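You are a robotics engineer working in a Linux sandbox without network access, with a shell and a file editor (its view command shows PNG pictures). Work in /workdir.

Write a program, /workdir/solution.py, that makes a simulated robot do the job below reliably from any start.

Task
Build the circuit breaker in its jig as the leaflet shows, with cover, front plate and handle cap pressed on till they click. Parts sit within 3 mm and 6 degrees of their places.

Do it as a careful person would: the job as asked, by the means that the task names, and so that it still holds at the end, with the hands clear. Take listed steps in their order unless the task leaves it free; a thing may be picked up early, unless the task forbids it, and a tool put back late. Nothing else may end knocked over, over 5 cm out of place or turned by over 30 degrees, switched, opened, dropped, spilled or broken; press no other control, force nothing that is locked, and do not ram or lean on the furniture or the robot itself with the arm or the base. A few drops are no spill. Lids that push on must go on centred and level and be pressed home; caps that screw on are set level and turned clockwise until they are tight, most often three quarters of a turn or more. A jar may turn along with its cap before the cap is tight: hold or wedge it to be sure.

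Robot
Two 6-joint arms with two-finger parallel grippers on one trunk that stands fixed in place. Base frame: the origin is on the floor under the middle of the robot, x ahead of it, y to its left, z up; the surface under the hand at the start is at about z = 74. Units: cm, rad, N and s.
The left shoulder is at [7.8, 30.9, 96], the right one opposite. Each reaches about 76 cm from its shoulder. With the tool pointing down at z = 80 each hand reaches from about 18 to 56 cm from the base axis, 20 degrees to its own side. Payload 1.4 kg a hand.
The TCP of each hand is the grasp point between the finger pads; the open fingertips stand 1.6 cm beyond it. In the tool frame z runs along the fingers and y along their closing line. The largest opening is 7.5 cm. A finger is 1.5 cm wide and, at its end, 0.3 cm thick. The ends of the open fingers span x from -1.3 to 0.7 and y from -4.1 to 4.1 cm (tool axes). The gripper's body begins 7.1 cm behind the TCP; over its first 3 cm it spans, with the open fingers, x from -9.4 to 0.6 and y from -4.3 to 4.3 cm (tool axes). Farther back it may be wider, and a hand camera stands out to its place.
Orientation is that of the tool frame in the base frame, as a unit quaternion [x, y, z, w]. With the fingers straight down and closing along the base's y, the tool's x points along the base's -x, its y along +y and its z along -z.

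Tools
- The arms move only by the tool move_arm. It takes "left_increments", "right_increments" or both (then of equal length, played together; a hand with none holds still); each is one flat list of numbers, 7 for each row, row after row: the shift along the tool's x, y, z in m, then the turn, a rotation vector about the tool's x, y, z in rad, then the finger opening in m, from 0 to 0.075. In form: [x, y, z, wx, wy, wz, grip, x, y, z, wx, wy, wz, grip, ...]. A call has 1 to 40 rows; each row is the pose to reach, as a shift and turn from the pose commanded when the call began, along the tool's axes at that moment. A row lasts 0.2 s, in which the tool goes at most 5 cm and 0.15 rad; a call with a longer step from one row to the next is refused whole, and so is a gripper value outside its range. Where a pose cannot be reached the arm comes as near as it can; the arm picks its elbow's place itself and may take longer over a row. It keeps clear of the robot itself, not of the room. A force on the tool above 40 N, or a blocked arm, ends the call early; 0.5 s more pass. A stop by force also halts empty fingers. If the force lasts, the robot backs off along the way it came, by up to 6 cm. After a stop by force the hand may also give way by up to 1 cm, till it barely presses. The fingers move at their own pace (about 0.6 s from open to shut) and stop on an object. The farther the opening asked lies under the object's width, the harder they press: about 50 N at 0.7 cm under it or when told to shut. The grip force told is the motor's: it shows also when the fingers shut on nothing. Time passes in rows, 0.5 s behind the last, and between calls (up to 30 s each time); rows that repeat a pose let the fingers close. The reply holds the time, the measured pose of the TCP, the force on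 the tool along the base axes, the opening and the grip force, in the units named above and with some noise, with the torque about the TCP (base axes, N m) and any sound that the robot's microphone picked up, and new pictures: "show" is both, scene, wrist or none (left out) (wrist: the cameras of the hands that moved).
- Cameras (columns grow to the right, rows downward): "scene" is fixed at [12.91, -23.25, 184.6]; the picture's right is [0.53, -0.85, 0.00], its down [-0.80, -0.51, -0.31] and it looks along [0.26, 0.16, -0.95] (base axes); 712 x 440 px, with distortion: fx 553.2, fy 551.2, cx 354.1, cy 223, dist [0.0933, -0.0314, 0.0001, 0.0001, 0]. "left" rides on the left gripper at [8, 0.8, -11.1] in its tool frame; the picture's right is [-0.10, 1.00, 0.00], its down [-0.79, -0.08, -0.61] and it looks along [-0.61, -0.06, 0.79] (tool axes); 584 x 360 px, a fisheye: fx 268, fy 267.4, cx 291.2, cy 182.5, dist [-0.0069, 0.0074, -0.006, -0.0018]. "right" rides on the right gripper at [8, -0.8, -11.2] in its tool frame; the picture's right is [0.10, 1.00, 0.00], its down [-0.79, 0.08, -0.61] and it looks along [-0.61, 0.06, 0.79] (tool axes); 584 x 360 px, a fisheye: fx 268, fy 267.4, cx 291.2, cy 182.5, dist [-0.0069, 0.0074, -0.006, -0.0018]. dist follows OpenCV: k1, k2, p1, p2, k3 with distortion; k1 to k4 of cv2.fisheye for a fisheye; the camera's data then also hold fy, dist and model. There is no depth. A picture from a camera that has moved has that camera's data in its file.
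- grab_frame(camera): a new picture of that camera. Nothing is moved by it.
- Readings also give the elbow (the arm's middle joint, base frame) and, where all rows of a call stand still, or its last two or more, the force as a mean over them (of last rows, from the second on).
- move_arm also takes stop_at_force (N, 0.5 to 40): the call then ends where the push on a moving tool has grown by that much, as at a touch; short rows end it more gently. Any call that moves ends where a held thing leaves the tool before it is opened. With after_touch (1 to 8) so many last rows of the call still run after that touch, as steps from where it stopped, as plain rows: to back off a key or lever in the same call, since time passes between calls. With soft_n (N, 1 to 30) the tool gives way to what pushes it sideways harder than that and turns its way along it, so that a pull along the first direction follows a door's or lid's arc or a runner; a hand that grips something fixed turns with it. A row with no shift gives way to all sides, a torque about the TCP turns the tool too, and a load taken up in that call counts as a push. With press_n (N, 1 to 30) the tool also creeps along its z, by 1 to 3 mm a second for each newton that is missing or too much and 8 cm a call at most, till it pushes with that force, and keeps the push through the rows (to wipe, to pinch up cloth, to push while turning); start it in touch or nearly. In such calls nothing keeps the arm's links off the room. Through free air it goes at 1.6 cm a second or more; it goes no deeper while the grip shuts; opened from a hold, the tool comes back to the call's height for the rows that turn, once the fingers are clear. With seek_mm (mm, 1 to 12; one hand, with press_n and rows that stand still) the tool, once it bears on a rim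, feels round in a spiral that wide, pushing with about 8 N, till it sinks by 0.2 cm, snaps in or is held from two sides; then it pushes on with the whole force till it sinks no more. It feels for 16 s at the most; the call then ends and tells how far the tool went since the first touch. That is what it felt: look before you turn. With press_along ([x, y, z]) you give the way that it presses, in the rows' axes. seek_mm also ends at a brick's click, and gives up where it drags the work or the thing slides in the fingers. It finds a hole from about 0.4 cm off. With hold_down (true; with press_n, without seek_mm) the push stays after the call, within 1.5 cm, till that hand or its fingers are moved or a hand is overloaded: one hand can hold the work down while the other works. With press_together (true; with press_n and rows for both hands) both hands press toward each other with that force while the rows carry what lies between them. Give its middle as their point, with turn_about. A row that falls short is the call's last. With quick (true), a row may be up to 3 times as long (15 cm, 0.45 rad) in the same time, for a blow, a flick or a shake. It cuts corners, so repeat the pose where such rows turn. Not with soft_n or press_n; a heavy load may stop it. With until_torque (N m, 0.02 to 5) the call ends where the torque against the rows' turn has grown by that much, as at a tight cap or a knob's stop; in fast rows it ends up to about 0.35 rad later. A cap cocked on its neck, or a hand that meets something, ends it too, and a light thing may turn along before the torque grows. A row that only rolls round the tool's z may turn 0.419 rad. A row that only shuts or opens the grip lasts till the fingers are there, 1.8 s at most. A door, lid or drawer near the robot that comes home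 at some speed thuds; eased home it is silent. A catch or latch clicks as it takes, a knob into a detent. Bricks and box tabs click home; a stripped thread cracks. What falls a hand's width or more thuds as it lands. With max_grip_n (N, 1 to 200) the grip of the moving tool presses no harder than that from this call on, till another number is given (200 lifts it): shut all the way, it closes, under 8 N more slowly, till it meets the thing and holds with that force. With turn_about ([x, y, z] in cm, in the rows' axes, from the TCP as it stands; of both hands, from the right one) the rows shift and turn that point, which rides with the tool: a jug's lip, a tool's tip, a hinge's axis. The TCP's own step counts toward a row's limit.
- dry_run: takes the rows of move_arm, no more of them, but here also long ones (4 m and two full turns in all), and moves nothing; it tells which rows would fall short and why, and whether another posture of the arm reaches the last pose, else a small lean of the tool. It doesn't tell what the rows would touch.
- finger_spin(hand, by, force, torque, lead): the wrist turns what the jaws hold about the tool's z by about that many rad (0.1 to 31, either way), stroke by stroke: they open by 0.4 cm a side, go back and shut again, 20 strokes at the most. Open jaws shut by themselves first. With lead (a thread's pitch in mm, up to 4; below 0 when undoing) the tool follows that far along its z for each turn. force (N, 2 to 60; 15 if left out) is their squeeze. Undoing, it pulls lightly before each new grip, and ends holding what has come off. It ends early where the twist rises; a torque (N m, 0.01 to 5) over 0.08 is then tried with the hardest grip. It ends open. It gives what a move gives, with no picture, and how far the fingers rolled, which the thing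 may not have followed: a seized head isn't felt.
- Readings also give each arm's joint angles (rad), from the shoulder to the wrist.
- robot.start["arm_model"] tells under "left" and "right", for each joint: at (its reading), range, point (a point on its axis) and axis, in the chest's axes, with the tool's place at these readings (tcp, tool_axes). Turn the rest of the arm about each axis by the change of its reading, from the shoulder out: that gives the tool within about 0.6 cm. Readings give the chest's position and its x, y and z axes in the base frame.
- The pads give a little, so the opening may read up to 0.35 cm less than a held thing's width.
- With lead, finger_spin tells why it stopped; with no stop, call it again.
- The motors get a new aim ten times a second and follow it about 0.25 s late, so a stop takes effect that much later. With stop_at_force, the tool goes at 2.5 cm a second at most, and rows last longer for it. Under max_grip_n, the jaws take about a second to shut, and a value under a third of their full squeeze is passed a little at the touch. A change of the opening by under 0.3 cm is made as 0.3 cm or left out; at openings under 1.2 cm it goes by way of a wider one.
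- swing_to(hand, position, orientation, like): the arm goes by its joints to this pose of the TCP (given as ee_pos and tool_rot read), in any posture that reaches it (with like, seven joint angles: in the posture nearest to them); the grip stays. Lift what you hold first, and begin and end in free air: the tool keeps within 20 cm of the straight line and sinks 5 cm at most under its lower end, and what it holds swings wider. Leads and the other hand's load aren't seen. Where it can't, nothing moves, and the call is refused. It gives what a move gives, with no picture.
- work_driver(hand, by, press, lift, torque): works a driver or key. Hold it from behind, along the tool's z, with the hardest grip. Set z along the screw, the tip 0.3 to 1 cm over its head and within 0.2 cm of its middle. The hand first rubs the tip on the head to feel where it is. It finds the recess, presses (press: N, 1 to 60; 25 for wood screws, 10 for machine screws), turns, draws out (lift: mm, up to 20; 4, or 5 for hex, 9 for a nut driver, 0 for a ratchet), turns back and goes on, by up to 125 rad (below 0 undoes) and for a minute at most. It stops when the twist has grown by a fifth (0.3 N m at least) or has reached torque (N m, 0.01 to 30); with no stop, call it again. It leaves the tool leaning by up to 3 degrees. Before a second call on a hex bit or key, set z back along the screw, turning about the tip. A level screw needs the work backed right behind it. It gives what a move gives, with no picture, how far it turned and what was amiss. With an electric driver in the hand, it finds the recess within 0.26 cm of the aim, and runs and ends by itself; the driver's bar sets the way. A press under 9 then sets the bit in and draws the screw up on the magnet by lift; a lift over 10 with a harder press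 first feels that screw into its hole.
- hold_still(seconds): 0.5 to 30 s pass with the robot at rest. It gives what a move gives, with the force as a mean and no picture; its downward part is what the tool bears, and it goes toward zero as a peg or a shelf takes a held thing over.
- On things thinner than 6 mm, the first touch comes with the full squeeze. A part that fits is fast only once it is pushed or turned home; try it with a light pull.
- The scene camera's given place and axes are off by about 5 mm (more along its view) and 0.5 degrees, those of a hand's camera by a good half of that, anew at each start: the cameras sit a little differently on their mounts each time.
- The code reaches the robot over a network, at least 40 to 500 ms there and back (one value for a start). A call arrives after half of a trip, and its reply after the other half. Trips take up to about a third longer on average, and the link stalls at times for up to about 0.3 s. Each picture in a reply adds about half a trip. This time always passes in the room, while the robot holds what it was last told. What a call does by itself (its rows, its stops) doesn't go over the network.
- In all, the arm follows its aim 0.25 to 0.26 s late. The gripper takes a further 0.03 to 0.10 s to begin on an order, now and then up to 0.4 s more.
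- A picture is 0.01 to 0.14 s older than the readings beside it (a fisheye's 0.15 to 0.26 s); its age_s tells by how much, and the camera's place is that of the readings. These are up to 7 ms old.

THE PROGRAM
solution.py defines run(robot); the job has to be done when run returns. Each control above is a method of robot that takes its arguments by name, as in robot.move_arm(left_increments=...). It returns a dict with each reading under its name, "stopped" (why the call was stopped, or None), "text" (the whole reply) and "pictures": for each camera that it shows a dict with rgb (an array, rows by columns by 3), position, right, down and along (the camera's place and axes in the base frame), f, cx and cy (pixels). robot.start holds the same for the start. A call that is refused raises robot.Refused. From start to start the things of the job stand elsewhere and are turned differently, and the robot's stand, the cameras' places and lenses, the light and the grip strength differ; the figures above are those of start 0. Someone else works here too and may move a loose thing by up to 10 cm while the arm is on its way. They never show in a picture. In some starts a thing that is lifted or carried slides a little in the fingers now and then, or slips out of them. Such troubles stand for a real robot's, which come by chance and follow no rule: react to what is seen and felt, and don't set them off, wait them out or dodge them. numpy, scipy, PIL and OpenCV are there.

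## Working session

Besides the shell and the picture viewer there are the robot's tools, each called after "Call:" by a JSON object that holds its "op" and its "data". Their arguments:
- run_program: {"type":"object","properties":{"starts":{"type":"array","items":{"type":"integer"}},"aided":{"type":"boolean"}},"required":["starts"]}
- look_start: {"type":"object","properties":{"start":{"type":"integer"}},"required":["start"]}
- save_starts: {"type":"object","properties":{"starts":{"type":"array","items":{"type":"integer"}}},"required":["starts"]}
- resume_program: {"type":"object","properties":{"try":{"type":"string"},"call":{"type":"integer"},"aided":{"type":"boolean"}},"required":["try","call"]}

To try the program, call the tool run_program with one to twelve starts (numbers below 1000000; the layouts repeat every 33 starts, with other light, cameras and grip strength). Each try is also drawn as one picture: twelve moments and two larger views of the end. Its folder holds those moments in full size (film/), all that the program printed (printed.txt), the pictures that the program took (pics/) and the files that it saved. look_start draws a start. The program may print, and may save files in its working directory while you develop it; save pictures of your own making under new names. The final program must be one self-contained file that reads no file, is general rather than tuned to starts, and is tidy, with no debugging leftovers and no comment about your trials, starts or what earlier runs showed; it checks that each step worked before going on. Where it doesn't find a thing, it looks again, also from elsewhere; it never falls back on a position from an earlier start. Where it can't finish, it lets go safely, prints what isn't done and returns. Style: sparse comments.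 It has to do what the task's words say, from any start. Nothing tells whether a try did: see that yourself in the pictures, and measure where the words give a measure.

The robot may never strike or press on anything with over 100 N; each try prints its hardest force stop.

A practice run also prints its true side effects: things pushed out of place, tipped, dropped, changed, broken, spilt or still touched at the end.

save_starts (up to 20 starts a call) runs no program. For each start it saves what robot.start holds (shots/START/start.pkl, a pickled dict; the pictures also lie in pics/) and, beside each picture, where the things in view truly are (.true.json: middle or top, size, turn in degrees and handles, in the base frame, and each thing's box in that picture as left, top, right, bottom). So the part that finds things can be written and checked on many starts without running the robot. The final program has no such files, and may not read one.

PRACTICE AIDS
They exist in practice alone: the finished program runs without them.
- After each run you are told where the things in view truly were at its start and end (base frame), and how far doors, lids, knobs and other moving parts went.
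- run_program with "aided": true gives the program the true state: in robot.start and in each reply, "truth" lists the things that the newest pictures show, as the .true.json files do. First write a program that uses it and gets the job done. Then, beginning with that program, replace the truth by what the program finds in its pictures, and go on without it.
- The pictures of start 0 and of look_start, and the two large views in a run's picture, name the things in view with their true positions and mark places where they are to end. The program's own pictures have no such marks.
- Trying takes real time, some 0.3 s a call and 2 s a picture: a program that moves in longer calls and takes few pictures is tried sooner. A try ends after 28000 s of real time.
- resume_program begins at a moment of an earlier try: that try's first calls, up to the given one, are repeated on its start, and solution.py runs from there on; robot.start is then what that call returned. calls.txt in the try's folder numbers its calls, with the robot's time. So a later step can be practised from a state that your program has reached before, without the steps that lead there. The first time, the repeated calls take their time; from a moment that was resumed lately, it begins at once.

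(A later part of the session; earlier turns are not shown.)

```bash
cd /workdir && cat src/j_plan.py
```

```text
# ---------------------------------------------------------------- planning a move

PAD = np.array([(x, 0, z) for z in np.arange(1.58, -0.8, -0.1) for x in np.arange(0.55, finger_at(z)[1], -0.1)])
LEANS = [*range(-180, 180, 10), -45, -35, 35, 45]
SPREADS = (0.3, 0.9, 1.5, 2.2)
BENCH = pose((50, 0, TABLE + 20))
DICE = np.random.default_rng(0)


class Grasps:
    """The ways to hold a kind of part: the tool's poses in the part's frame, before and after the fingers shut.

    Askew they reach farther: as they shut they turn the part into line, or tilt a barrier in its slot.
    """

    def __init__(self, kind, askew=0):
        found, self.kind = [], kind
        for n, (axes, reluctance, *bounds) in enumerate(kind.holds):
            lo, hi = np.reshape(bounds, (3, 2)).T
            for axis, lean, flip in itertools.product(map('xy'.index, axes), LEANS, (0, 180)):
                tool = turn(EZ, 90 * (1 - axis)) @ turn(EY, lean) @ DOWN @ turn(EZ, flip)
                ticks = [np.linspace(a, b, 2 * int((b - a) / 1.2) + 3) for a, b in zip(lo, hi)]
                ticks[axis], ticks[2] = [(lo[axis] + hi[axis]) / 2], np.arange(hi[2] - 0.1, lo[2], -0.2)
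                tips = np.array(list(itertools.product(*ticks)))
                tools = shifted(np.tile(tool, (len(tips), 1, 1)), tips - 1.63 * tool[:3, 2])
                pads = apply(tools, PAD)
                on = ((pads > lo) & (pads < hi)).all(2)
                area = on.sum(1) * 0.01 + 1e-9
                middle = (pads * on[..., None]).sum(1) * 0.01 / area[:, None]
                cost = reluctance + 1.2 / area + 0.3 * np.linalg.norm((middle - kind.balance)[:, :2], axis=1)
                width, across = (hi - lo)[[axis, 1 - axis]]
                span = width + min(across, 3) * abs(np.sin(np.radians(askew)))
                for i in np.flatnonzero((area > 0.7) & (on[:, -len(PAD) // 8:].mean(1) < 0.2)):
                    about, pivot = (EX, pose(EZ * 0.75)) if kind is BARRIER else (EZ, pose(middle[i]))
                    slanted = pivot @ turn(about, askew) @ inv(pivot) @ tools[i]
                    found.append((slanted, tools[i], width, span, cost[i] + abs(askew) / 10, hash((n, axis, lean, flip))))
        self.poses, self.shut, self.width, self.span, self.cost, self.family = map(np.array, zip(*found))

    @functools.lru_cache(None)
    def lying(self, rest):
        """How much wider than the part the fingers may open round it as it lies (0: they don't fit), and the gap under them."""
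        place = BENCH @ self.kind.rests[rest]
        relief, tools, (spread, gap) = Relief([(self.kind.shape, place, 0)]), place @ self.poses, np.zeros((2, len(self.cost)))
        i = np.flatnonzero((tools[:, 2, 2] < -0.3) & (np.abs(tools[:, 2, 1]) < 0.2))
        gap[i] = relief.gap(tools[i], np.minimum(self.span[i] + SPREADS[0] + 0.2, OPEN))
        i = np.flatnonzero(gap > 0.2)
        for more in SPREADS[1:]:
            i = i[relief.gap(tools[i], np.minimum(self.span[i] + more + 0.2, OPEN)) > 0.2]
            spread[i] = more
        return spread, gap

    def usable(self, rest):
        return self.lying(rest)[0] > 0

    def fitting(self, place, relief, i):
        """For the grasps i of a part that lies there: the cost of how tight it is, and the opening to come with."""
        tools, (own, gap) = place @ self.poses[i], self.lying(rest_of(self.kind, place))
        spread, left = np.zeros(len(i)), np.flatnonzero(own[i] > 0)
        for more in SPREADS:
            left = left[(own[i[left]] >= more) & (relief.gap(tools[left], np.minimum(self.span[i[left]] + more, OPEN)) > 0.2)]
            spread[left] = more
        cost = np.where(spread > 0.5, 0.5 / np.maximum(spread, 0.5) ** 2, np.inf) + 2 * np.maximum(0.6 - gap[i], 0)
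        return cost, np.minimum(self.span[i] + spread, OPEN)

    def leaders(self, cost, each=1):
        """The cheapest grasps of each family."""
        order = np.argsort(cost)[:np.isfinite(cost).sum()]
        return np.array([i for f in np.unique(self.family[order]) for i in order[self.family[order] == f][:each]], int)


class Pinches(Grasps):
    """The ways to take up a barrier that lies flat: by its edges, with the fingertips on the table."""

    def __init__(self):
        ways = itertools.product((0.7, 1.3), (-90, 90), (0, 15, -15, 30, -30), (0, 180))
        self.poses = np.array([pose(EZ * z) @ turn(EX, side + lean) @ turn(EZ, 90) @ DOWN @ turn(EZ, flip) @ pose(EZ * -1.5)
                               for z, side, lean, flip in ways])
        self.kind, self.shut, self.family, self.cost = BARRIER, self.poses, np.arange(len(self.poses)), np.zeros(len(self.poses))
        self.width = self.span = self.cost + 2 * BARRIER.shape.hi[0]

    def lying(self, rest):
        return 1.5 * ((BARRIER.rests[rest] @ self.poses)[:, 2, 2] < -0.5), np.ones(len(self.poses))

    def fitting(self, place, relief, i):
        return super().fitting(shifted(place, EZ * 0.6), relief, i)


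grasps_of, PINCHES = functools.lru_cache(None)(Grasps), Pinches()


def lies_flat(thing):
    return thing.kind is BARRIER and tilt(thing.place) > 45


def rest_of(kind, place):
    return int(np.argmax([rest[2, :3] @ place[2, :3] for rest in kind.rests]))


def strain(arm, tools, rise, fussy=1.0):
    """What it costs to work at these poses and up to that far over them. A stretched arm is unsteady."""
    low, high, lean = arm.aim(tools), arm.aim(shifted(tools, EZ * rise)), tilt(tools @ DOWN)
    room = np.minimum(arm.chain.room(low), arm.chain.room(high))
    awkward = (lean / 45) ** 2 + (lean / 60) ** 6 + 8 * np.maximum(0.8 - np.minimum(low, high)[..., 2], 0) ** 2
    return np.where(room > 0.03, fussy * awkward + 0.03 / np.maximum(room, 0.03), np.inf)


class Plan:
    """One move of a part with one hand: to its seat (goal in the jig, with a drop), to the table or to the other hand (onward)."""

    def __init__(self, cost, thing, arm=None, grasps=None, i=0, opening=0, goal=None, drop=None, onward=None):
        self.cost, self.thing, self.arm, self.opening = cost, thing, arm, opening
        self.goal, self.drop, self.onward = goal, drop, onward
        if grasps:
            self.grasp, self.shut, self.width, self.span = grasps.poses[i], grasps.shut[i], grasps.width[i], grasps.span[i]
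            self.grasps, self.family = grasps, grasps.family[i]

    def shun(self):
        self.grasps.cost[self.grasps.family == self.family] += 0.6


def cheapest(plans):
    return min(plans, key=lambda plan: plan.cost)


def seatings(world, kind, seat):
    """For each arm and each way round: (arm, goal, cost of each grasp, how far each must let the part drop)."""
    grasps, relief, found = grasps_of(kind, 0), world.relief(), []
    for goal, arm in itertools.product(seat @ np.array(kind.turns), world.arms):
        tools = world.jig.place @ goal @ grasps.poses
        cost, drop = np.full((2, len(tools)), np.inf)
        i = np.flatnonzero(grasps.usable(0))
        cost[i] = grasps.cost[i] + strain(arm, tools[i], kind.gates[0, 0] + 3, 2)
        i = i[np.isfinite(cost[i])]
        drop[i] = np.maximum(0.15 - relief.holding(tools[i], grasps.width[i]), 0)
        i = i[drop[i] <= kind.drop]
        worst = np.minimum(*[relief.holding(tools[i] @ pose(EX * s), grasps.width[i]) for s in (-0.25, 0.25)])
        cost[i] += 2 * np.clip(0.4 - worst - kind.drop, 0, 0.6)
        found.append((arm, goal, np.where(drop <= kind.drop, cost + drop, np.inf), drop))
    return found


def takings(world, thing, grasps, relief):
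    """The cost of each grasp for each arm where the thing lies, and the openings."""
    i = np.flatnonzero(grasps.usable(rest_of(thing.kind, thing.place)))
    cost, opening = np.full((2, len(grasps.cost)), np.inf), np.zeros(len(grasps.cost))
    cost[:, i] = [strain(arm, thing.place @ grasps.poses[i], 2.5) for arm in world.arms]
    i = np.flatnonzero(np.isfinite(cost).any(0))
    tight, opening[i] = grasps.fitting(thing.place, relief, i)
    cost[:, i] += tight
    return dict(zip(world.arms, cost)), opening


def direct(world, thing, seated, askew=0):
    grasps, plans = grasps_of(thing.kind, askew), []
    taken, opening = takings(world, thing, grasps, world.relief([thing]))
    for arm, goal, cost, drop in seated:
        i = np.argmin(cost + taken[arm])
        plans.append(Plan(cost[i] + taken[arm][i] + abs(askew) / 5, thing, arm, grasps, i, opening[i], goal, drop[i]))
    return cheapest(plans)


def free_spots(world, kind, relief):
    bare = relief.over(GROUND[..., None, :], relief.fine) >= 0
    clear = np.minimum(cv2.distanceTransform(bare.astype(np.uint8), cv2.DIST_L2, 3) * CELL, world.inland - 1)
    x, y, _ = np.moveaxis(GROUND, -1, 0)
    merit = np.minimum(clear - norm(np.ptp(kind.shape.points, axis=0)[:2]) / 2, 4) - np.hypot(x - 40, y / 2) / 50
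    merit[(x < 25) | (x > 58) | (np.abs(y) > 45)], spots = -9, []
    while len(spots) < 16 and merit.max() > 0.6:
        spots.append(GROUND.reshape(-1, 3)[merit.argmax()])
        merit[np.linalg.norm(GROUND - spots[-1], axis=2) < 8] = -9
    return spots


def relay(world, thing, seated=(), rest=0, askew=0, skip=()):
    """The best move to a free spot on the table; with seated, the first of the two that bring the part to its seat."""
    kind, relief = thing.kind, world.relief([thing, *skip])
    grasps, lying = PINCHES if lies_flat(thing) else grasps_of(kind, askew), kind.rests[rest]
    taken, opening = takings(world, thing, grasps, relief)
    over = np.cross(lying[:3, :3] @ thing.place[2, :3], EZ)  # a part that is turned over is left to fall the last bit
    tipped = pose(r=rot(over * 0.25)) @ lying
    tipped = shifted(tipped, -EZ * apply(tipped, kind.shape.points)[:, 2].min())
    spots = np.array([shifted(turn(EZ, a), spot) @ pose(-apply(lying, kind.shape.centre) * (1, 1, 0))
                      for spot in free_spots(world, kind, relief) for a in range(0, 360, 15)]).reshape(-1, 4, 4)

    def legs(ways, options, posture, each):
        found = [(arm, ways.leaders(np.where(ways.usable(rest), cost, np.inf), each), cost) for arm, cost in options]
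        return [(arm, ways, posture, i, cost[i] + strain(arm, spots[:, None] @ posture @ ways.shut[i], 2.5))
                for arm, i, cost in found if len(i)]

    def checked(found, k):
        results = []
        for arm, ways, posture, i, cost in found:
            few = np.argsort(cost[k])[:8]
            total = cost[k, few] + ways.fitting(spots[k] @ posture, relief, i[few])[0]
            results.append((total.min(), arm, i[few[total.argmin()]]))
        return min(results, key=lambda r: r[0])

    best = Plan(np.inf, thing)
    first = len(spots) and legs(grasps, [(arm, cost + grasps.cost) for arm, cost in taken.items()], tipped, 2)
    second = first and legs(grasps_of(kind, 0), [(arm, cost) for arm, _, cost, _ in seated], lying, 1)
    if not first or seated and not second:
        return best
    far = np.linalg.norm(spots[:, :3, 3] - thing.place[:3, 3], axis=1)
    extra = 1 + (far / 100 if seated else DICE.random(len(spots)) + 9 * (far < 8))
    bound = extra + 0.5 * np.min([leg[-1].min(1) for leg in first], 0) + np.min([leg[-1].min(1) for leg in second] or [0], 0)
    for k in np.argsort(bound)[:60]:
        if bound[k] < best.cost:
            cost, arm, i = checked(first, k)
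            total = extra[k] + 0.5 * cost + (checked(second, k)[0] if seated else 0)
            if total < best.cost:
                best = Plan(total, thing, arm, grasps, i, opening[i], spots[k] @ tipped)
    return best


def detour(world, thing, seated):
    """A move to a spot from where the part can be brought to its seat in two more; else one that rights it a little."""
    kind, best = thing.kind, Plan(np.inf, thing)
    rests = [k for k in np.argsort([-rest[2, 2] for rest in kind.rests]) if kind.rests[k][2, 2] > thing.place[2, 2] - 0.1]
    for rest in rests:
        for _ in range(6):
            plan = relay(world, thing, rest=rest)
            if np.isinf(plan.cost):
                break
            plan.cost += min(relay(world, Thing(kind, plan.goal), seated, skip=[thing]).cost, 20)
            best = cheapest([best, plan])
            if best.cost < 6:
                return best
    return best


def extent(tools, opening, way):
    """How far along that way the hand takes up room at each of these poses."""
    own = way @ tools[:, :3, :3]
    return tools[:, :3, 3] @ way + np.maximum((own @ HAND_POINTS.T).max(1) + 1.2, (own @ finger_points(opening).T).max(1) + 0.5)


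def passing(world, thing, askew, taker, goal, cost, drop):
    """The best move of a barrier to the other hand, with a plane between the two hands."""
    giver, relief, best, flat = world.other(taker), world.relief([thing]), Plan(np.inf, thing), lies_flat(thing)
    first, second = PINCHES if flat else grasps_of(BARRIER, askew), grasps_of(BARRIER, 0)
    taken, opening = takings(world, thing, first, relief)
    i, j = np.flatnonzero(np.isfinite(taken[giver])), np.flatnonzero(np.isfinite(cost))
    meetings = list(itertools.product((30, 38, 46), (-7, 0, 7), range(-90, 91, 30) if flat else (-25, 0, 25)))
    for bearing in range(0, 360, 90) if len(i) and len(j) else ():
        ways = [(turn(EZ, bearing) @ turn(EY, -rise))[:3, 0] for rise in (0, 8, 16, 30, 40, 45)]
        ends = np.array([extent(first.shut[i], opening[i].max(), way) for way in ways]) - 0.8 * flat
        begins = np.array([-extent(second.poses[j], 2.5, -way) for way in ways])
        borders = np.arange(-2, 7, 0.2)[:, None, None]
        for x, y, yaw in meetings if (ends.min(1) < begins.max(1)).any() else ():
            place = pose((x, y, TABLE + 13)) @ turn(EZ, yaw - bearing - 90 * np.sign(giver.chain.base[1]))
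            offered = place @ first.shut[i]
            giving = (first.cost + taken[giver])[i] + strain(giver, offered, 1, 0.2)
            giving[relief.over(apply(offered, HAND_POINTS[::3]), relief.wide) < 2] = np.inf
            giving = np.where(ends < borders, giving, np.inf).reshape(-1, len(i))
            taking = np.where(begins > borders, cost[j] + strain(taker, place @ second.poses[j], 6, 0.3), np.inf).reshape(-1, len(j))
            totals = 2 + abs(yaw) / 100 + giving.min(1) + taking.min(1)
            k = totals.argmin()
            if totals[k] < best.cost:
                a, b = i[giving[k].argmin()], j[taking[k].argmin()]
                onward = Plan(0, thing, taker, second, b, 2.5, goal, drop[b])
                best = Plan(totals[k], thing, giver, first, a, opening[a], place, onward=onward)
    return best


def by_stages(world, things, seated, best):
    """Tries the ways over other spots on the table, and moving a neighbour away, while the best plan is poor."""
    for askew, enough in ((0, 3.2), (15, 7), (-15, 7), (30, 12), (-30, 12)):
        if best.cost > enough:
            best = cheapest([best] + [relay(world, thing, seated, 0, askew) for thing in things])
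    for thing in things:
        if best.cost > 7:
            best = cheapest([best, detour(world, thing, seated)])
        others = [t for t in world.loose() if t is not thing and norm(t.middle - thing.middle) < 20]
        for other in sorted(others, key=lambda t: norm(t.middle - thing.middle)):
            if np.isinf(best.cost) and any(np.isfinite(relay(world, thing, seated, 0, a, [other]).cost) for a in (0, 15, -15)):
                best = relay(world, other, rest=rest_of(other.kind, other.place))
    return best


def by_hands(world, things, seated, best, seat):
    """A barrier does not stand on the table: it changes hands in the air, or comes over from the slot beside its seat."""
    for askew, enough in ((0, 7), (4, 13), (-4, 13), (7, 20), (-7, 20)):
        if best.cost > enough:
            best = cheapest([best] + [direct(world, thing, seated, askew) for thing in things])
        if best.cost > enough:
            best = cheapest([best] + [passing(world, thing, askew, *seating) for thing in things for seating in seated])
    beside = world.occupant(BARRIER, shifted(seat, EY * POLE))
    if beside and np.isinf(best.cost):
        best = direct(world, beside, seated)
    for thing in filter(lies_flat, things):
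        if np.isinf(best.cost):
            best = relay(world, thing, rest=rest_of(BARRIER, thing.place))
    return best


def plan_move(world, things, seat):
    """The next move that brings one of these parts nearer to the seat."""
    seated = seatings(world, things[0].kind, seat)
    if not np.isfinite([cost for _, _, cost, _ in seated]).any():
        raise Trouble('its place cannot be reached')
    best = cheapest(direct(world, thing, seated) for thing in things)
    best = by_hands(world, things, seated, best, seat) if things[0].kind is BARRIER else by_stages(world, things, seated, best)
    if np.isinf(best.cost):
        raise Trouble('it cannot be taken hold of where it lies', things[0].middle)
    return best
```

```bash
cd /workdir && cat src/k_close.py
```

```text
# ---------------------------------------------------------------- close looks

def line_of_sight(view, fit):
    sight = apply(fit.place, fit.focus) - view.place[:3, 3]
    return sight / norm(sight)


def levelled(view, fit, like):
    """How far to move a fit along its line of sight to the height of `like`: a part's size tells its distance poorly."""
    sight = line_of_sight(view, fit)
    return sight * (apply(like, fit.focus) - apply(fit.place, fit.focus))[2] / sight[2]


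def sight(world, view, thing, place, reach):
    """The thing near that place, as a close picture shows it: (score, place)."""
    shape, hidden = thing.kind.shape, world.scene(view, [thing])
    middle = pose(apply(place, shape.centre))
    poses = [middle @ turn(EZ, a) @ inv(middle) @ place for a in (0, -10, 10, -20, 20)]
    likeness, guess = search(view, shape, poses, reach, hidden)[0]
    fit = Fit(view, [(shape, place)] + hidden, 0, (2, 2, 0.25, 0.004, 0.004, 0.3), (6, 4, 3, 2, 2, 2), guess=guess)
    say('   sight %.2f+%.2f' % (likeness, fit.score), (fit.place - place)[:3, 3], '%.1f' % heading(fit.place @ inv(place)))
    return likeness + fit.score, shifted(fit.place, levelled(view, fit, place))


def confirm(world, view, thing):
    """Corrects the place of a part from a close picture."""
    score, place = sight(world, view, thing, thing.place, 0.8 if thing.host else 1.5)
    if score < (0.7 if thing.kind in (BARRIER, TOGGLE) else 1.0):
        raise Trouble('the %s is not where it was' % thing.kind.name, thing.middle)
    world.move(thing, place)


def intruder(world, view, point, radius, own=None):
    """Whether something that is not known stands near a point."""
    spots = [spot for spot in blobs(world, [view], 3.5) if norm((spot - point)[:2]) < radius]
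    return any(not own or cv2.pointPolygonTest(footprint(own), tuple(spot[:2]), True) < -1 for spot in spots)


def lettering(view, kind, place):
    """How well the top of a part matches its label, read upright."""
    text, width = kind.label
    ink = cv2.putText(np.zeros((120, 300), np.uint8), text, (20, 90), cv2.FONT_HERSHEY_SIMPLEX, 3, 255, 13)
    x, y, w, h = cv2.boundingRect(ink)
    ink = cv2.resize(ink[y:y + h, x:x + w], (int(width / 0.04), 15), interpolation=cv2.INTER_AREA)
    ink = cv2.GaussianBlur(np.pad(ink, 3).astype(np.float32), (0, 0), 1.2)
    x, y = np.meshgrid(np.arange(0.6, -0.61, -0.04), np.arange(1, -1.01, -0.04), indexing='ij')
    top = np.stack([x, y, 0 * x + kind.shape.hi[2]], -1)
    seen = view.sample(view.pixels(apply(place, top)).reshape(*x.shape, 2))[..., 0]
    return np.abs(cv2.matchTemplate(seen, ink, cv2.TM_CCOEFF_NORMED)).max()


def white_line(world, view, thing, place):
    """Above 0 if the picture shows the line on the top of the cap so placed, below 0 if it shows none."""
    x, y = np.meshgrid(np.linspace(-0.5, 0.5, 21), np.linspace(-0.6, 0.6, 7), indexing='ij')
    points, eye = apply(place, np.c_[x.ravel(), y.ravel(), np.full(x.size, CAP.shape.hi[2])]), view.place[:3, 3]
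    far = np.linalg.norm(points - eye, axis=1)
    rays = (points - eye) / far[:, None]
    if rays.mean(0) @ place[:3, 2] > -0.25 or (cast(world.scene(view, [thing]), eye, rays)[0] < far).mean() > 0.1:
        return 0
    red, green, _ = view.sample(view.pixels(points).reshape(*x.shape, 2)).mean(1).T
    pale = green / (red + 1)
    ridge = pale - np.maximum(np.minimum.accumulate(pale), np.minimum.accumulate(pale[::-1])[::-1])
    return np.clip((ridge.max() - 0.08) * 20, -1.5, 2.5)


def examine(world, thing):
    """Settles which way round a part stands that looks much the same when turned."""
    kind, evidence = thing.kind, np.zeros(len(thing.kind.twins))
    for arm, bearing in itertools.product(world.nearest_arms(thing.middle), (0, 90, -90, 45, -45, 130, -130)):
        views = world.look(arm, thing.middle, 16, 0, 25 if kind is CAP else 10, bearing)
        for view in clearest(world, views, thing.middle, kind.shape.radius, [thing]):
            if kind is TOGGLE:
                scores = np.array([sight(world, view, thing, way, 1.5)[0] for way in thing.place @ kind.twins])
                if scores.max() < 0.65:
                    raise Trouble('the %s is not where it was' % kind.name, thing.middle)
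                evidence += 8 * scores
                continue
            confirm(world, view, thing)
            evidence += [10 * lettering(view, kind, way) if kind.label else white_line(world, view, thing, way)
                         for way in thing.place @ kind.twins]
        say('   examine', kind.name, evidence)
        if np.diff(np.sort(evidence))[-1] > 1:
            break
    world.move(thing, thing.place @ kind.twins[evidence.argmax()])
    thing.sure = True


def look_again(world, spot):
    """Forgets the loose parts round a spot that are no longer there, and finds them anew."""
    spot, views = np.r_[spot[:2], TABLE], []
    for arm, (far, lean, bearing) in itertools.product(world.nearest_arms(spot), ((30, 0, 0), (26, 10, 60), (26, 10, -60))):
        if len(views) < 3:
            views += world.look(arm, spot, far, 0, lean, bearing)
    for thing in world.loose():
        seeing = clearest(world, views, thing.middle, thing.kind.shape.radius, [thing])[:3]
        if seeing and norm(thing.middle - spot) < 18:
            score, fits = judge(world, thing, seeing, 1.0)
            say('   still there?', thing.kind.name, thing.middle, '%.2f' % score)
            if score < 1.0 or norm(thing.middle[:2] - spot[:2]) < 1:
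                world.things.remove(thing)
    for fallen in (False, True):
        detect(world, views, fallen)
    say('   looked again; missing', [k.name for k in missing(world)])


def look_everywhere(world):
    """Looks over the whole table for what is missing, from other places each time."""
    views = [view for arm in world.arms for spot in SURVEY[arm.side]
             for view in world.look(arm, np.r_[spot + DICE.uniform(-5, 5, 2), TABLE], 28, DICE.uniform(-40, 40))]
    for fallen in (False, True):
        detect(world, views, fallen)
    say('   looked everywhere; missing', [k.name for k in missing(world)])


def texture(view):
    detail = np.log(view.rgb + 15)
    detail -= cv2.GaussianBlur(detail, (0, 0), 2.5)
    return detail / np.sqrt(cv2.GaussianBlur((detail ** 2).sum(2), (0, 0), 4) + 0.002)[..., None]


class Held(Thing):
    """A part in the fingers; its place is given in the tool's frame. vague: how much less sure that is than after a plain grip."""

    def __init__(self, world, arm, thing, guess):
        super().__init__(thing.kind, guess)
        self.width, self.bias, self.vague, view = arm.opening, np.zeros(3), 1, arm.picture()
        fit = self.fit(world, view, (0.4, 0.05, 0.3, 0.003, 0.006, 0.006), view.tool)
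        self.bias = 0.6 * levelled(view, fit, thing.place) @ view.tool[:3, :3]
        change = untwist(inv(guess) @ shifted(inv(view.tool) @ fit.place, self.bias))
        self.local = guess @ twist(change * np.clip(fit.score / 0.3 - 1, 0, 1))
        self.remember(view, fit)
        off = untwist(self.local @ inv(guess))
        say('   held %.2f' % fit.score, off[:3], np.degrees(off[3:]), 'bias %.2f' % self.bias[2])

    def shown(self, view):
        return self.kind.shape, view.tool @ shifted(self.local, -self.bias)

    def fit(self, world, view, spread, frame, guess=None):
        return Fit(view, [self.shown(view)] + world.scene(view, [self]), 0, spread, (8, 6, 4, 3, 2, 2), frame, guess)

    def remember(self, view, fit):
        window = np.stack(np.meshgrid(np.arange(120, 460), np.arange(60, 330)), -1)
        which = cast([self.shown(view), (hand(round(view.opening, 1)), view.tool)], view.place[:3, 3], view.rays(window))[3]
        part, fingers = (cv2.dilate(np.float32(which == k).reshape(window.shape[:2]), np.ones((n, n))) for k, n in ((0, 3), (1, 5)))
        self.mask = part * (1 - fingers)
        self.look = texture(view)[60:330, 120:460] * self.mask[..., None]
        self.score, self.sight = fit.score, line_of_sight(view, fit) @ view.tool[:3, :3]

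    def still(self, view):
        """Whether the part shows on the very pixels that it did."""
        now = texture(view)[35:355, 114:466]
        scale = (self.look ** 2).sum() * cv2.matchTemplate((now ** 2).sum(2), self.mask, cv2.TM_CCORR)
        match = cv2.matchTemplate(now, self.look, cv2.TM_CCORR) / np.sqrt(np.maximum(scale, 1e-6))
        say('   still %.2f of %.2f' % (match[24:27, 5:8].max(), match.max()))
        return match[24:27, 5:8].max() >= max(match.max(), 0.35)

    def slid(self, world, view):
        """Whether the part has slid in the fingers; if so, its place follows."""
        if self.still(view):
            return False
        shape, across = self.kind.shape, np.cross(view.tool[:3, 1], EZ)
        upright = pose(view.tool[:3, 3], np.c_[across / norm(across), view.tool[:3, 1], np.cross(across / norm(across), view.tool[:3, 1])])
        fit = self.fit(world, view, (0.1, 0.03, 0.4, 0.003, 0.02, 0.006), upright)
        if fit.score < 0.75 * self.score:
            poses = [view.tool @ turn(EY, a) @ self.local for a in (0, -10, 10, -20, 20, -35, 35)]
            others = [self.fit(world, view, (1, 0.03, 1, 0.003, 0.5, 0.006), upright, guess)
                      for _, guess in search(view, shape, poses, 1.5, world.scene(view, [self]))[:3]]
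            fit = max([fit] + [other for other in others if other.score > fit.score + 0.15], key=lambda f: f.score)
        seen = shifted(inv(view.tool) @ fit.place, self.bias)
        moved = np.sqrt((np.cross(apply(seen, shape.marks) - apply(self.local, shape.marks), self.sight) ** 2).sum(1).mean())
        off = untwist(seen @ inv(self.local))
        say('   hand %.2f' % fit.score, off[:3], np.degrees(off[3:]), 'moved %.2f' % moved)
        if fit.score < 0.4 or moved < 0.1:
            return False
        self.local, self.vague = seen, 1.6
        self.remember(view, fit)
        return True


def side_viewpoint(world, arm, tool, goal):
    """From where the other hand sees a barrier's place, well clear of this one."""
    other, point = world.other(arm), apply(world.jig.place @ goal, EZ * 4)
    (x, y, _), way = point - other.chain.base, -EY * np.sign(other.chain.base[1])
    across, taken = 90 * way[1] - np.degrees(np.arctan2(y, x)), cKDTree(apply(tool, HAND_POINTS))
    for far, lean, share in itertools.product((26, 31, 36, 41), (35, 25), (0.7, 0.4, 1, 0.2)):
        t = world.viewpoint(other, point, far, 0, lean, across * share)
        if t is not None and extent(t[None], other.grip, way) + extent(tool[None], arm.grip, -way) < 0:
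            if taken.query(apply(t, np.vstack([HAND_POINTS, finger_points(other.grip)])))[0].min() > 8:
                return t


def side_view(world, arm, goal):
    """The other hand's picture of a barrier's place, if it gets one; the hand that is over it sees a barrier only edge-on."""
    other, viewpoint = world.other(arm), side_viewpoint(world, arm, arm.tool, goal)
    if viewpoint is None:
        world.park(other)
        return None
    if norm((other.tool - viewpoint)[:3, 3]) > 2:
        world.drive(other, viewpoint)
    view = other.picture()
    view.beside = [(hand(round(arm.opening, 1)), arm.tool)]
    return view


def find_square(view, place, hidden, reach=1.5, cell=0.05):
    """A barrier shows as a plain square, whatever lies behind it. Gives (score, its shift and turn in its own plane)."""
    shape, eye, slack, found = BARRIER.shape, view.place[:3, 3], int(reach / cell), []
    middle = place @ pose(shape.centre)
    face = 0.14 * np.sign(apply(inv(middle), eye)[1])
    wide, high = np.rint(np.ptp(shape.points, axis=0)[::2] / cell).astype(int) + 1
    x, z = np.meshgrid(*[(np.arange(n + 2 * slack) - (n - 1) / 2 - slack) * cell for n in (wide, high)])
    sides, ends, inner = np.zeros((3, high, wide), np.float32)
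    sides[:, [0, -1]], ends[[0, -1]], inner[5:-5, 5:-5] = 1, 1, -0.06
    for angle in np.radians(np.arange(-14, 14.1, 0.5)):
        points = apply(middle @ twist(np.r_[0, face, 0, 0, angle, 0]), np.stack([x, 0 * x, z], -1))
        rays = (points - eye)[::4, ::4]
        far = np.linalg.norm(rays, axis=2)
        clear = cast(hidden, eye, (rays / far[..., None]).reshape(-1, 3))[0].reshape(far.shape) > far - 0.1
        clear = cv2.resize(cv2.erode(clear.astype(np.float32), np.ones((5, 5))), x.shape[::-1])
        if not (clear[np.hypot(x, z) < 2] > 0.5).any():
            continue
        seen = np.log(view.sample(view.pixels(points).reshape(*x.shape, 2)) + 15)
        dz, dx = (np.linalg.norm(d, axis=2) / cell for d in np.gradient(seen, axis=(0, 1)))
        unlike = np.linalg.norm(seen - np.median(seen[(np.hypot(x, z) < 2) & (clear > 0.5)], axis=0), axis=2)
        total = sum(cv2.matchTemplate(np.float32(np.tanh(m) * clear), t, cv2.TM_CCORR)
                    for m, t in ((dx / 0.8, sides), (dz / 0.8, ends), (np.maximum(unlike / 0.2 - 1, 0), inner)))
        row, col = np.unravel_index(total.argmax(), total.shape)
        length = ((sides + ends) * clear[row:row + high, col:col + wide]).sum()
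        shift = rot(EY * angle) @ (np.array([col - slack, 0, row - slack]) * cell)
        found.append((total.max(), total.max() / max(length, 100), np.r_[shift, 0, angle, 0]))
    return max(found, key=lambda f: f[0], default=(0, 0, np.zeros(6)))[1:]


def measure_barrier(world, arm, view, goal, seat):
    """Corrects the place of a barrier in the fingers by how it stands over its seat. Gives whether that was much."""
    middle = pose(BARRIER.shape.centre)
    place = find_seat(world, view, BARRIER, goal) @ inv(seat) @ arm.tool @ arm.held.place
    score, change = find_square(view, place, world.scene(view))
    say('   side %.2f' % score, change[:3], np.degrees(change[3:]))
    if score > 0.4:
        arm.held.local = arm.held.local @ middle @ twist(change) @ inv(middle)
    return score > 0.4 and norm(change * (1, 1, 0.5, 0, 2.8, 0)) > 0.25


def barrier_sits(world, view, thing):
    score, off = find_square(view, find_seat(world, view, BARRIER, thing.local), world.scene(view, [thing]))
    say('   side sits %.2f' % score, off[:3], np.degrees(off[3:]))
    return score > 0.35 and norm(off[:3]) < 0.35 and abs(off[4]) < 0.09


def find_seat(world, view, kind, goal):
    """Where the picture puts a place in the jig."""
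    jig, reaches = world.jig, (6, 4, 3, 2, 2, 2)
    shapes, frame = [(JIG.shape, jig.place)] + world.scene(view, [jig]), pose((jig.place @ goal)[:3, 3])
    fit = Fit(view, shapes, 0, (0.3, 0.3, 0.2, 0.004, 0.004, 0.008), reaches, frame)
    for step in (0.5, 1, 1.5):
        if fit.score < 0.66 - step / 8:
            fit = max([fit] + [Fit(view, shapes, 0, (0.6, 0.6, 0.3, 0.006, 0.006, 0.012), reaches, frame, shifted(jig.place, step * d))
                               for d in (EX, -EX, EY, -EY)], key=lambda f: f.score)
    if fit.score > 0.65:
        world.sightings.append(Sighting(view, jig, fit))
    place = fit.place if fit.score > 0.4 else jig.place
    off = untwist(inv(goal) @ inv(jig.place) @ fit.place @ goal)
    say('   jig %.2f %d' % (fit.score, fit.seen), off[:3], np.degrees(off[3:]))
    for host in world.all(kind.host):
        shapes = [(host.kind.shape, place @ host.local)] + world.scene(view, [host])
        fit = Fit(view, shapes, 0, (0.06, 0.06, 0.002, 0.0002, 0.0002, 0.01), reaches[2:])
        off = untwist(inv(place @ host.kind.seats[0]) @ fit.place)
        say('   host %.2f %d' % (fit.score, fit.seen), off[:3], np.degrees(off[3:]))
        place = (fit.place if fit.score > 0.4 else place @ host.local) @ inv(host.kind.seats[0])
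    return place @ goal


def shows_seated(world, view, thing):
    seat, shape = find_seat(world, view, thing.kind, thing.local), thing.kind.shape
    fit = Fit(view, [(shape, seat)] + world.scene(view, [thing]), 0, (0.3, 0.3, 0.3, 0.05, 0.05, 0.05), (8, 6, 4, 3, 2, 2))
    place = shifted(fit.place, levelled(view, fit, seat))
    off = untwist(inv(seat) @ place)
    say('   sits %.2f' % fit.score, off[:3], np.degrees(off[3:]), 'by size %.2f' % (fit.place - place)[2, 3])
    good = fit.score > 0.45 and norm(apply(place, fit.focus) - apply(seat, fit.focus)) < 0.3 and norm(off[3:]) < 0.09
    if good:
        thing.local = thing.local @ twist(np.clip(off, -0.12, 0.12) * (1, 1, 0, 0, 0, 1))
    return good


def sits(world, arm, thing):
    """Whether a part that was let go sits in its place, as seen from over it or else from farther off; if not, the hand comes back."""
    back, side = arm.tool, thing.kind is BARRIER and side_view(world, arm, thing.local)
    if (barrier_sits(world, side, thing) if side else shows_seated(world, arm.picture(), thing)) or any(
            shows_seated(world, view, thing) for bearing in (0, 70, -70) for view in world.look(arm, thing.middle, 20, 0, 20, bearing)
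            if clearest(world, [view], thing.middle + EZ * thing.kind.shape.centre[2], 1, [thing])):
        return True
    world.travel(arm, shifted(back, EZ * 2))
    arm.slide(back)
    return False
```

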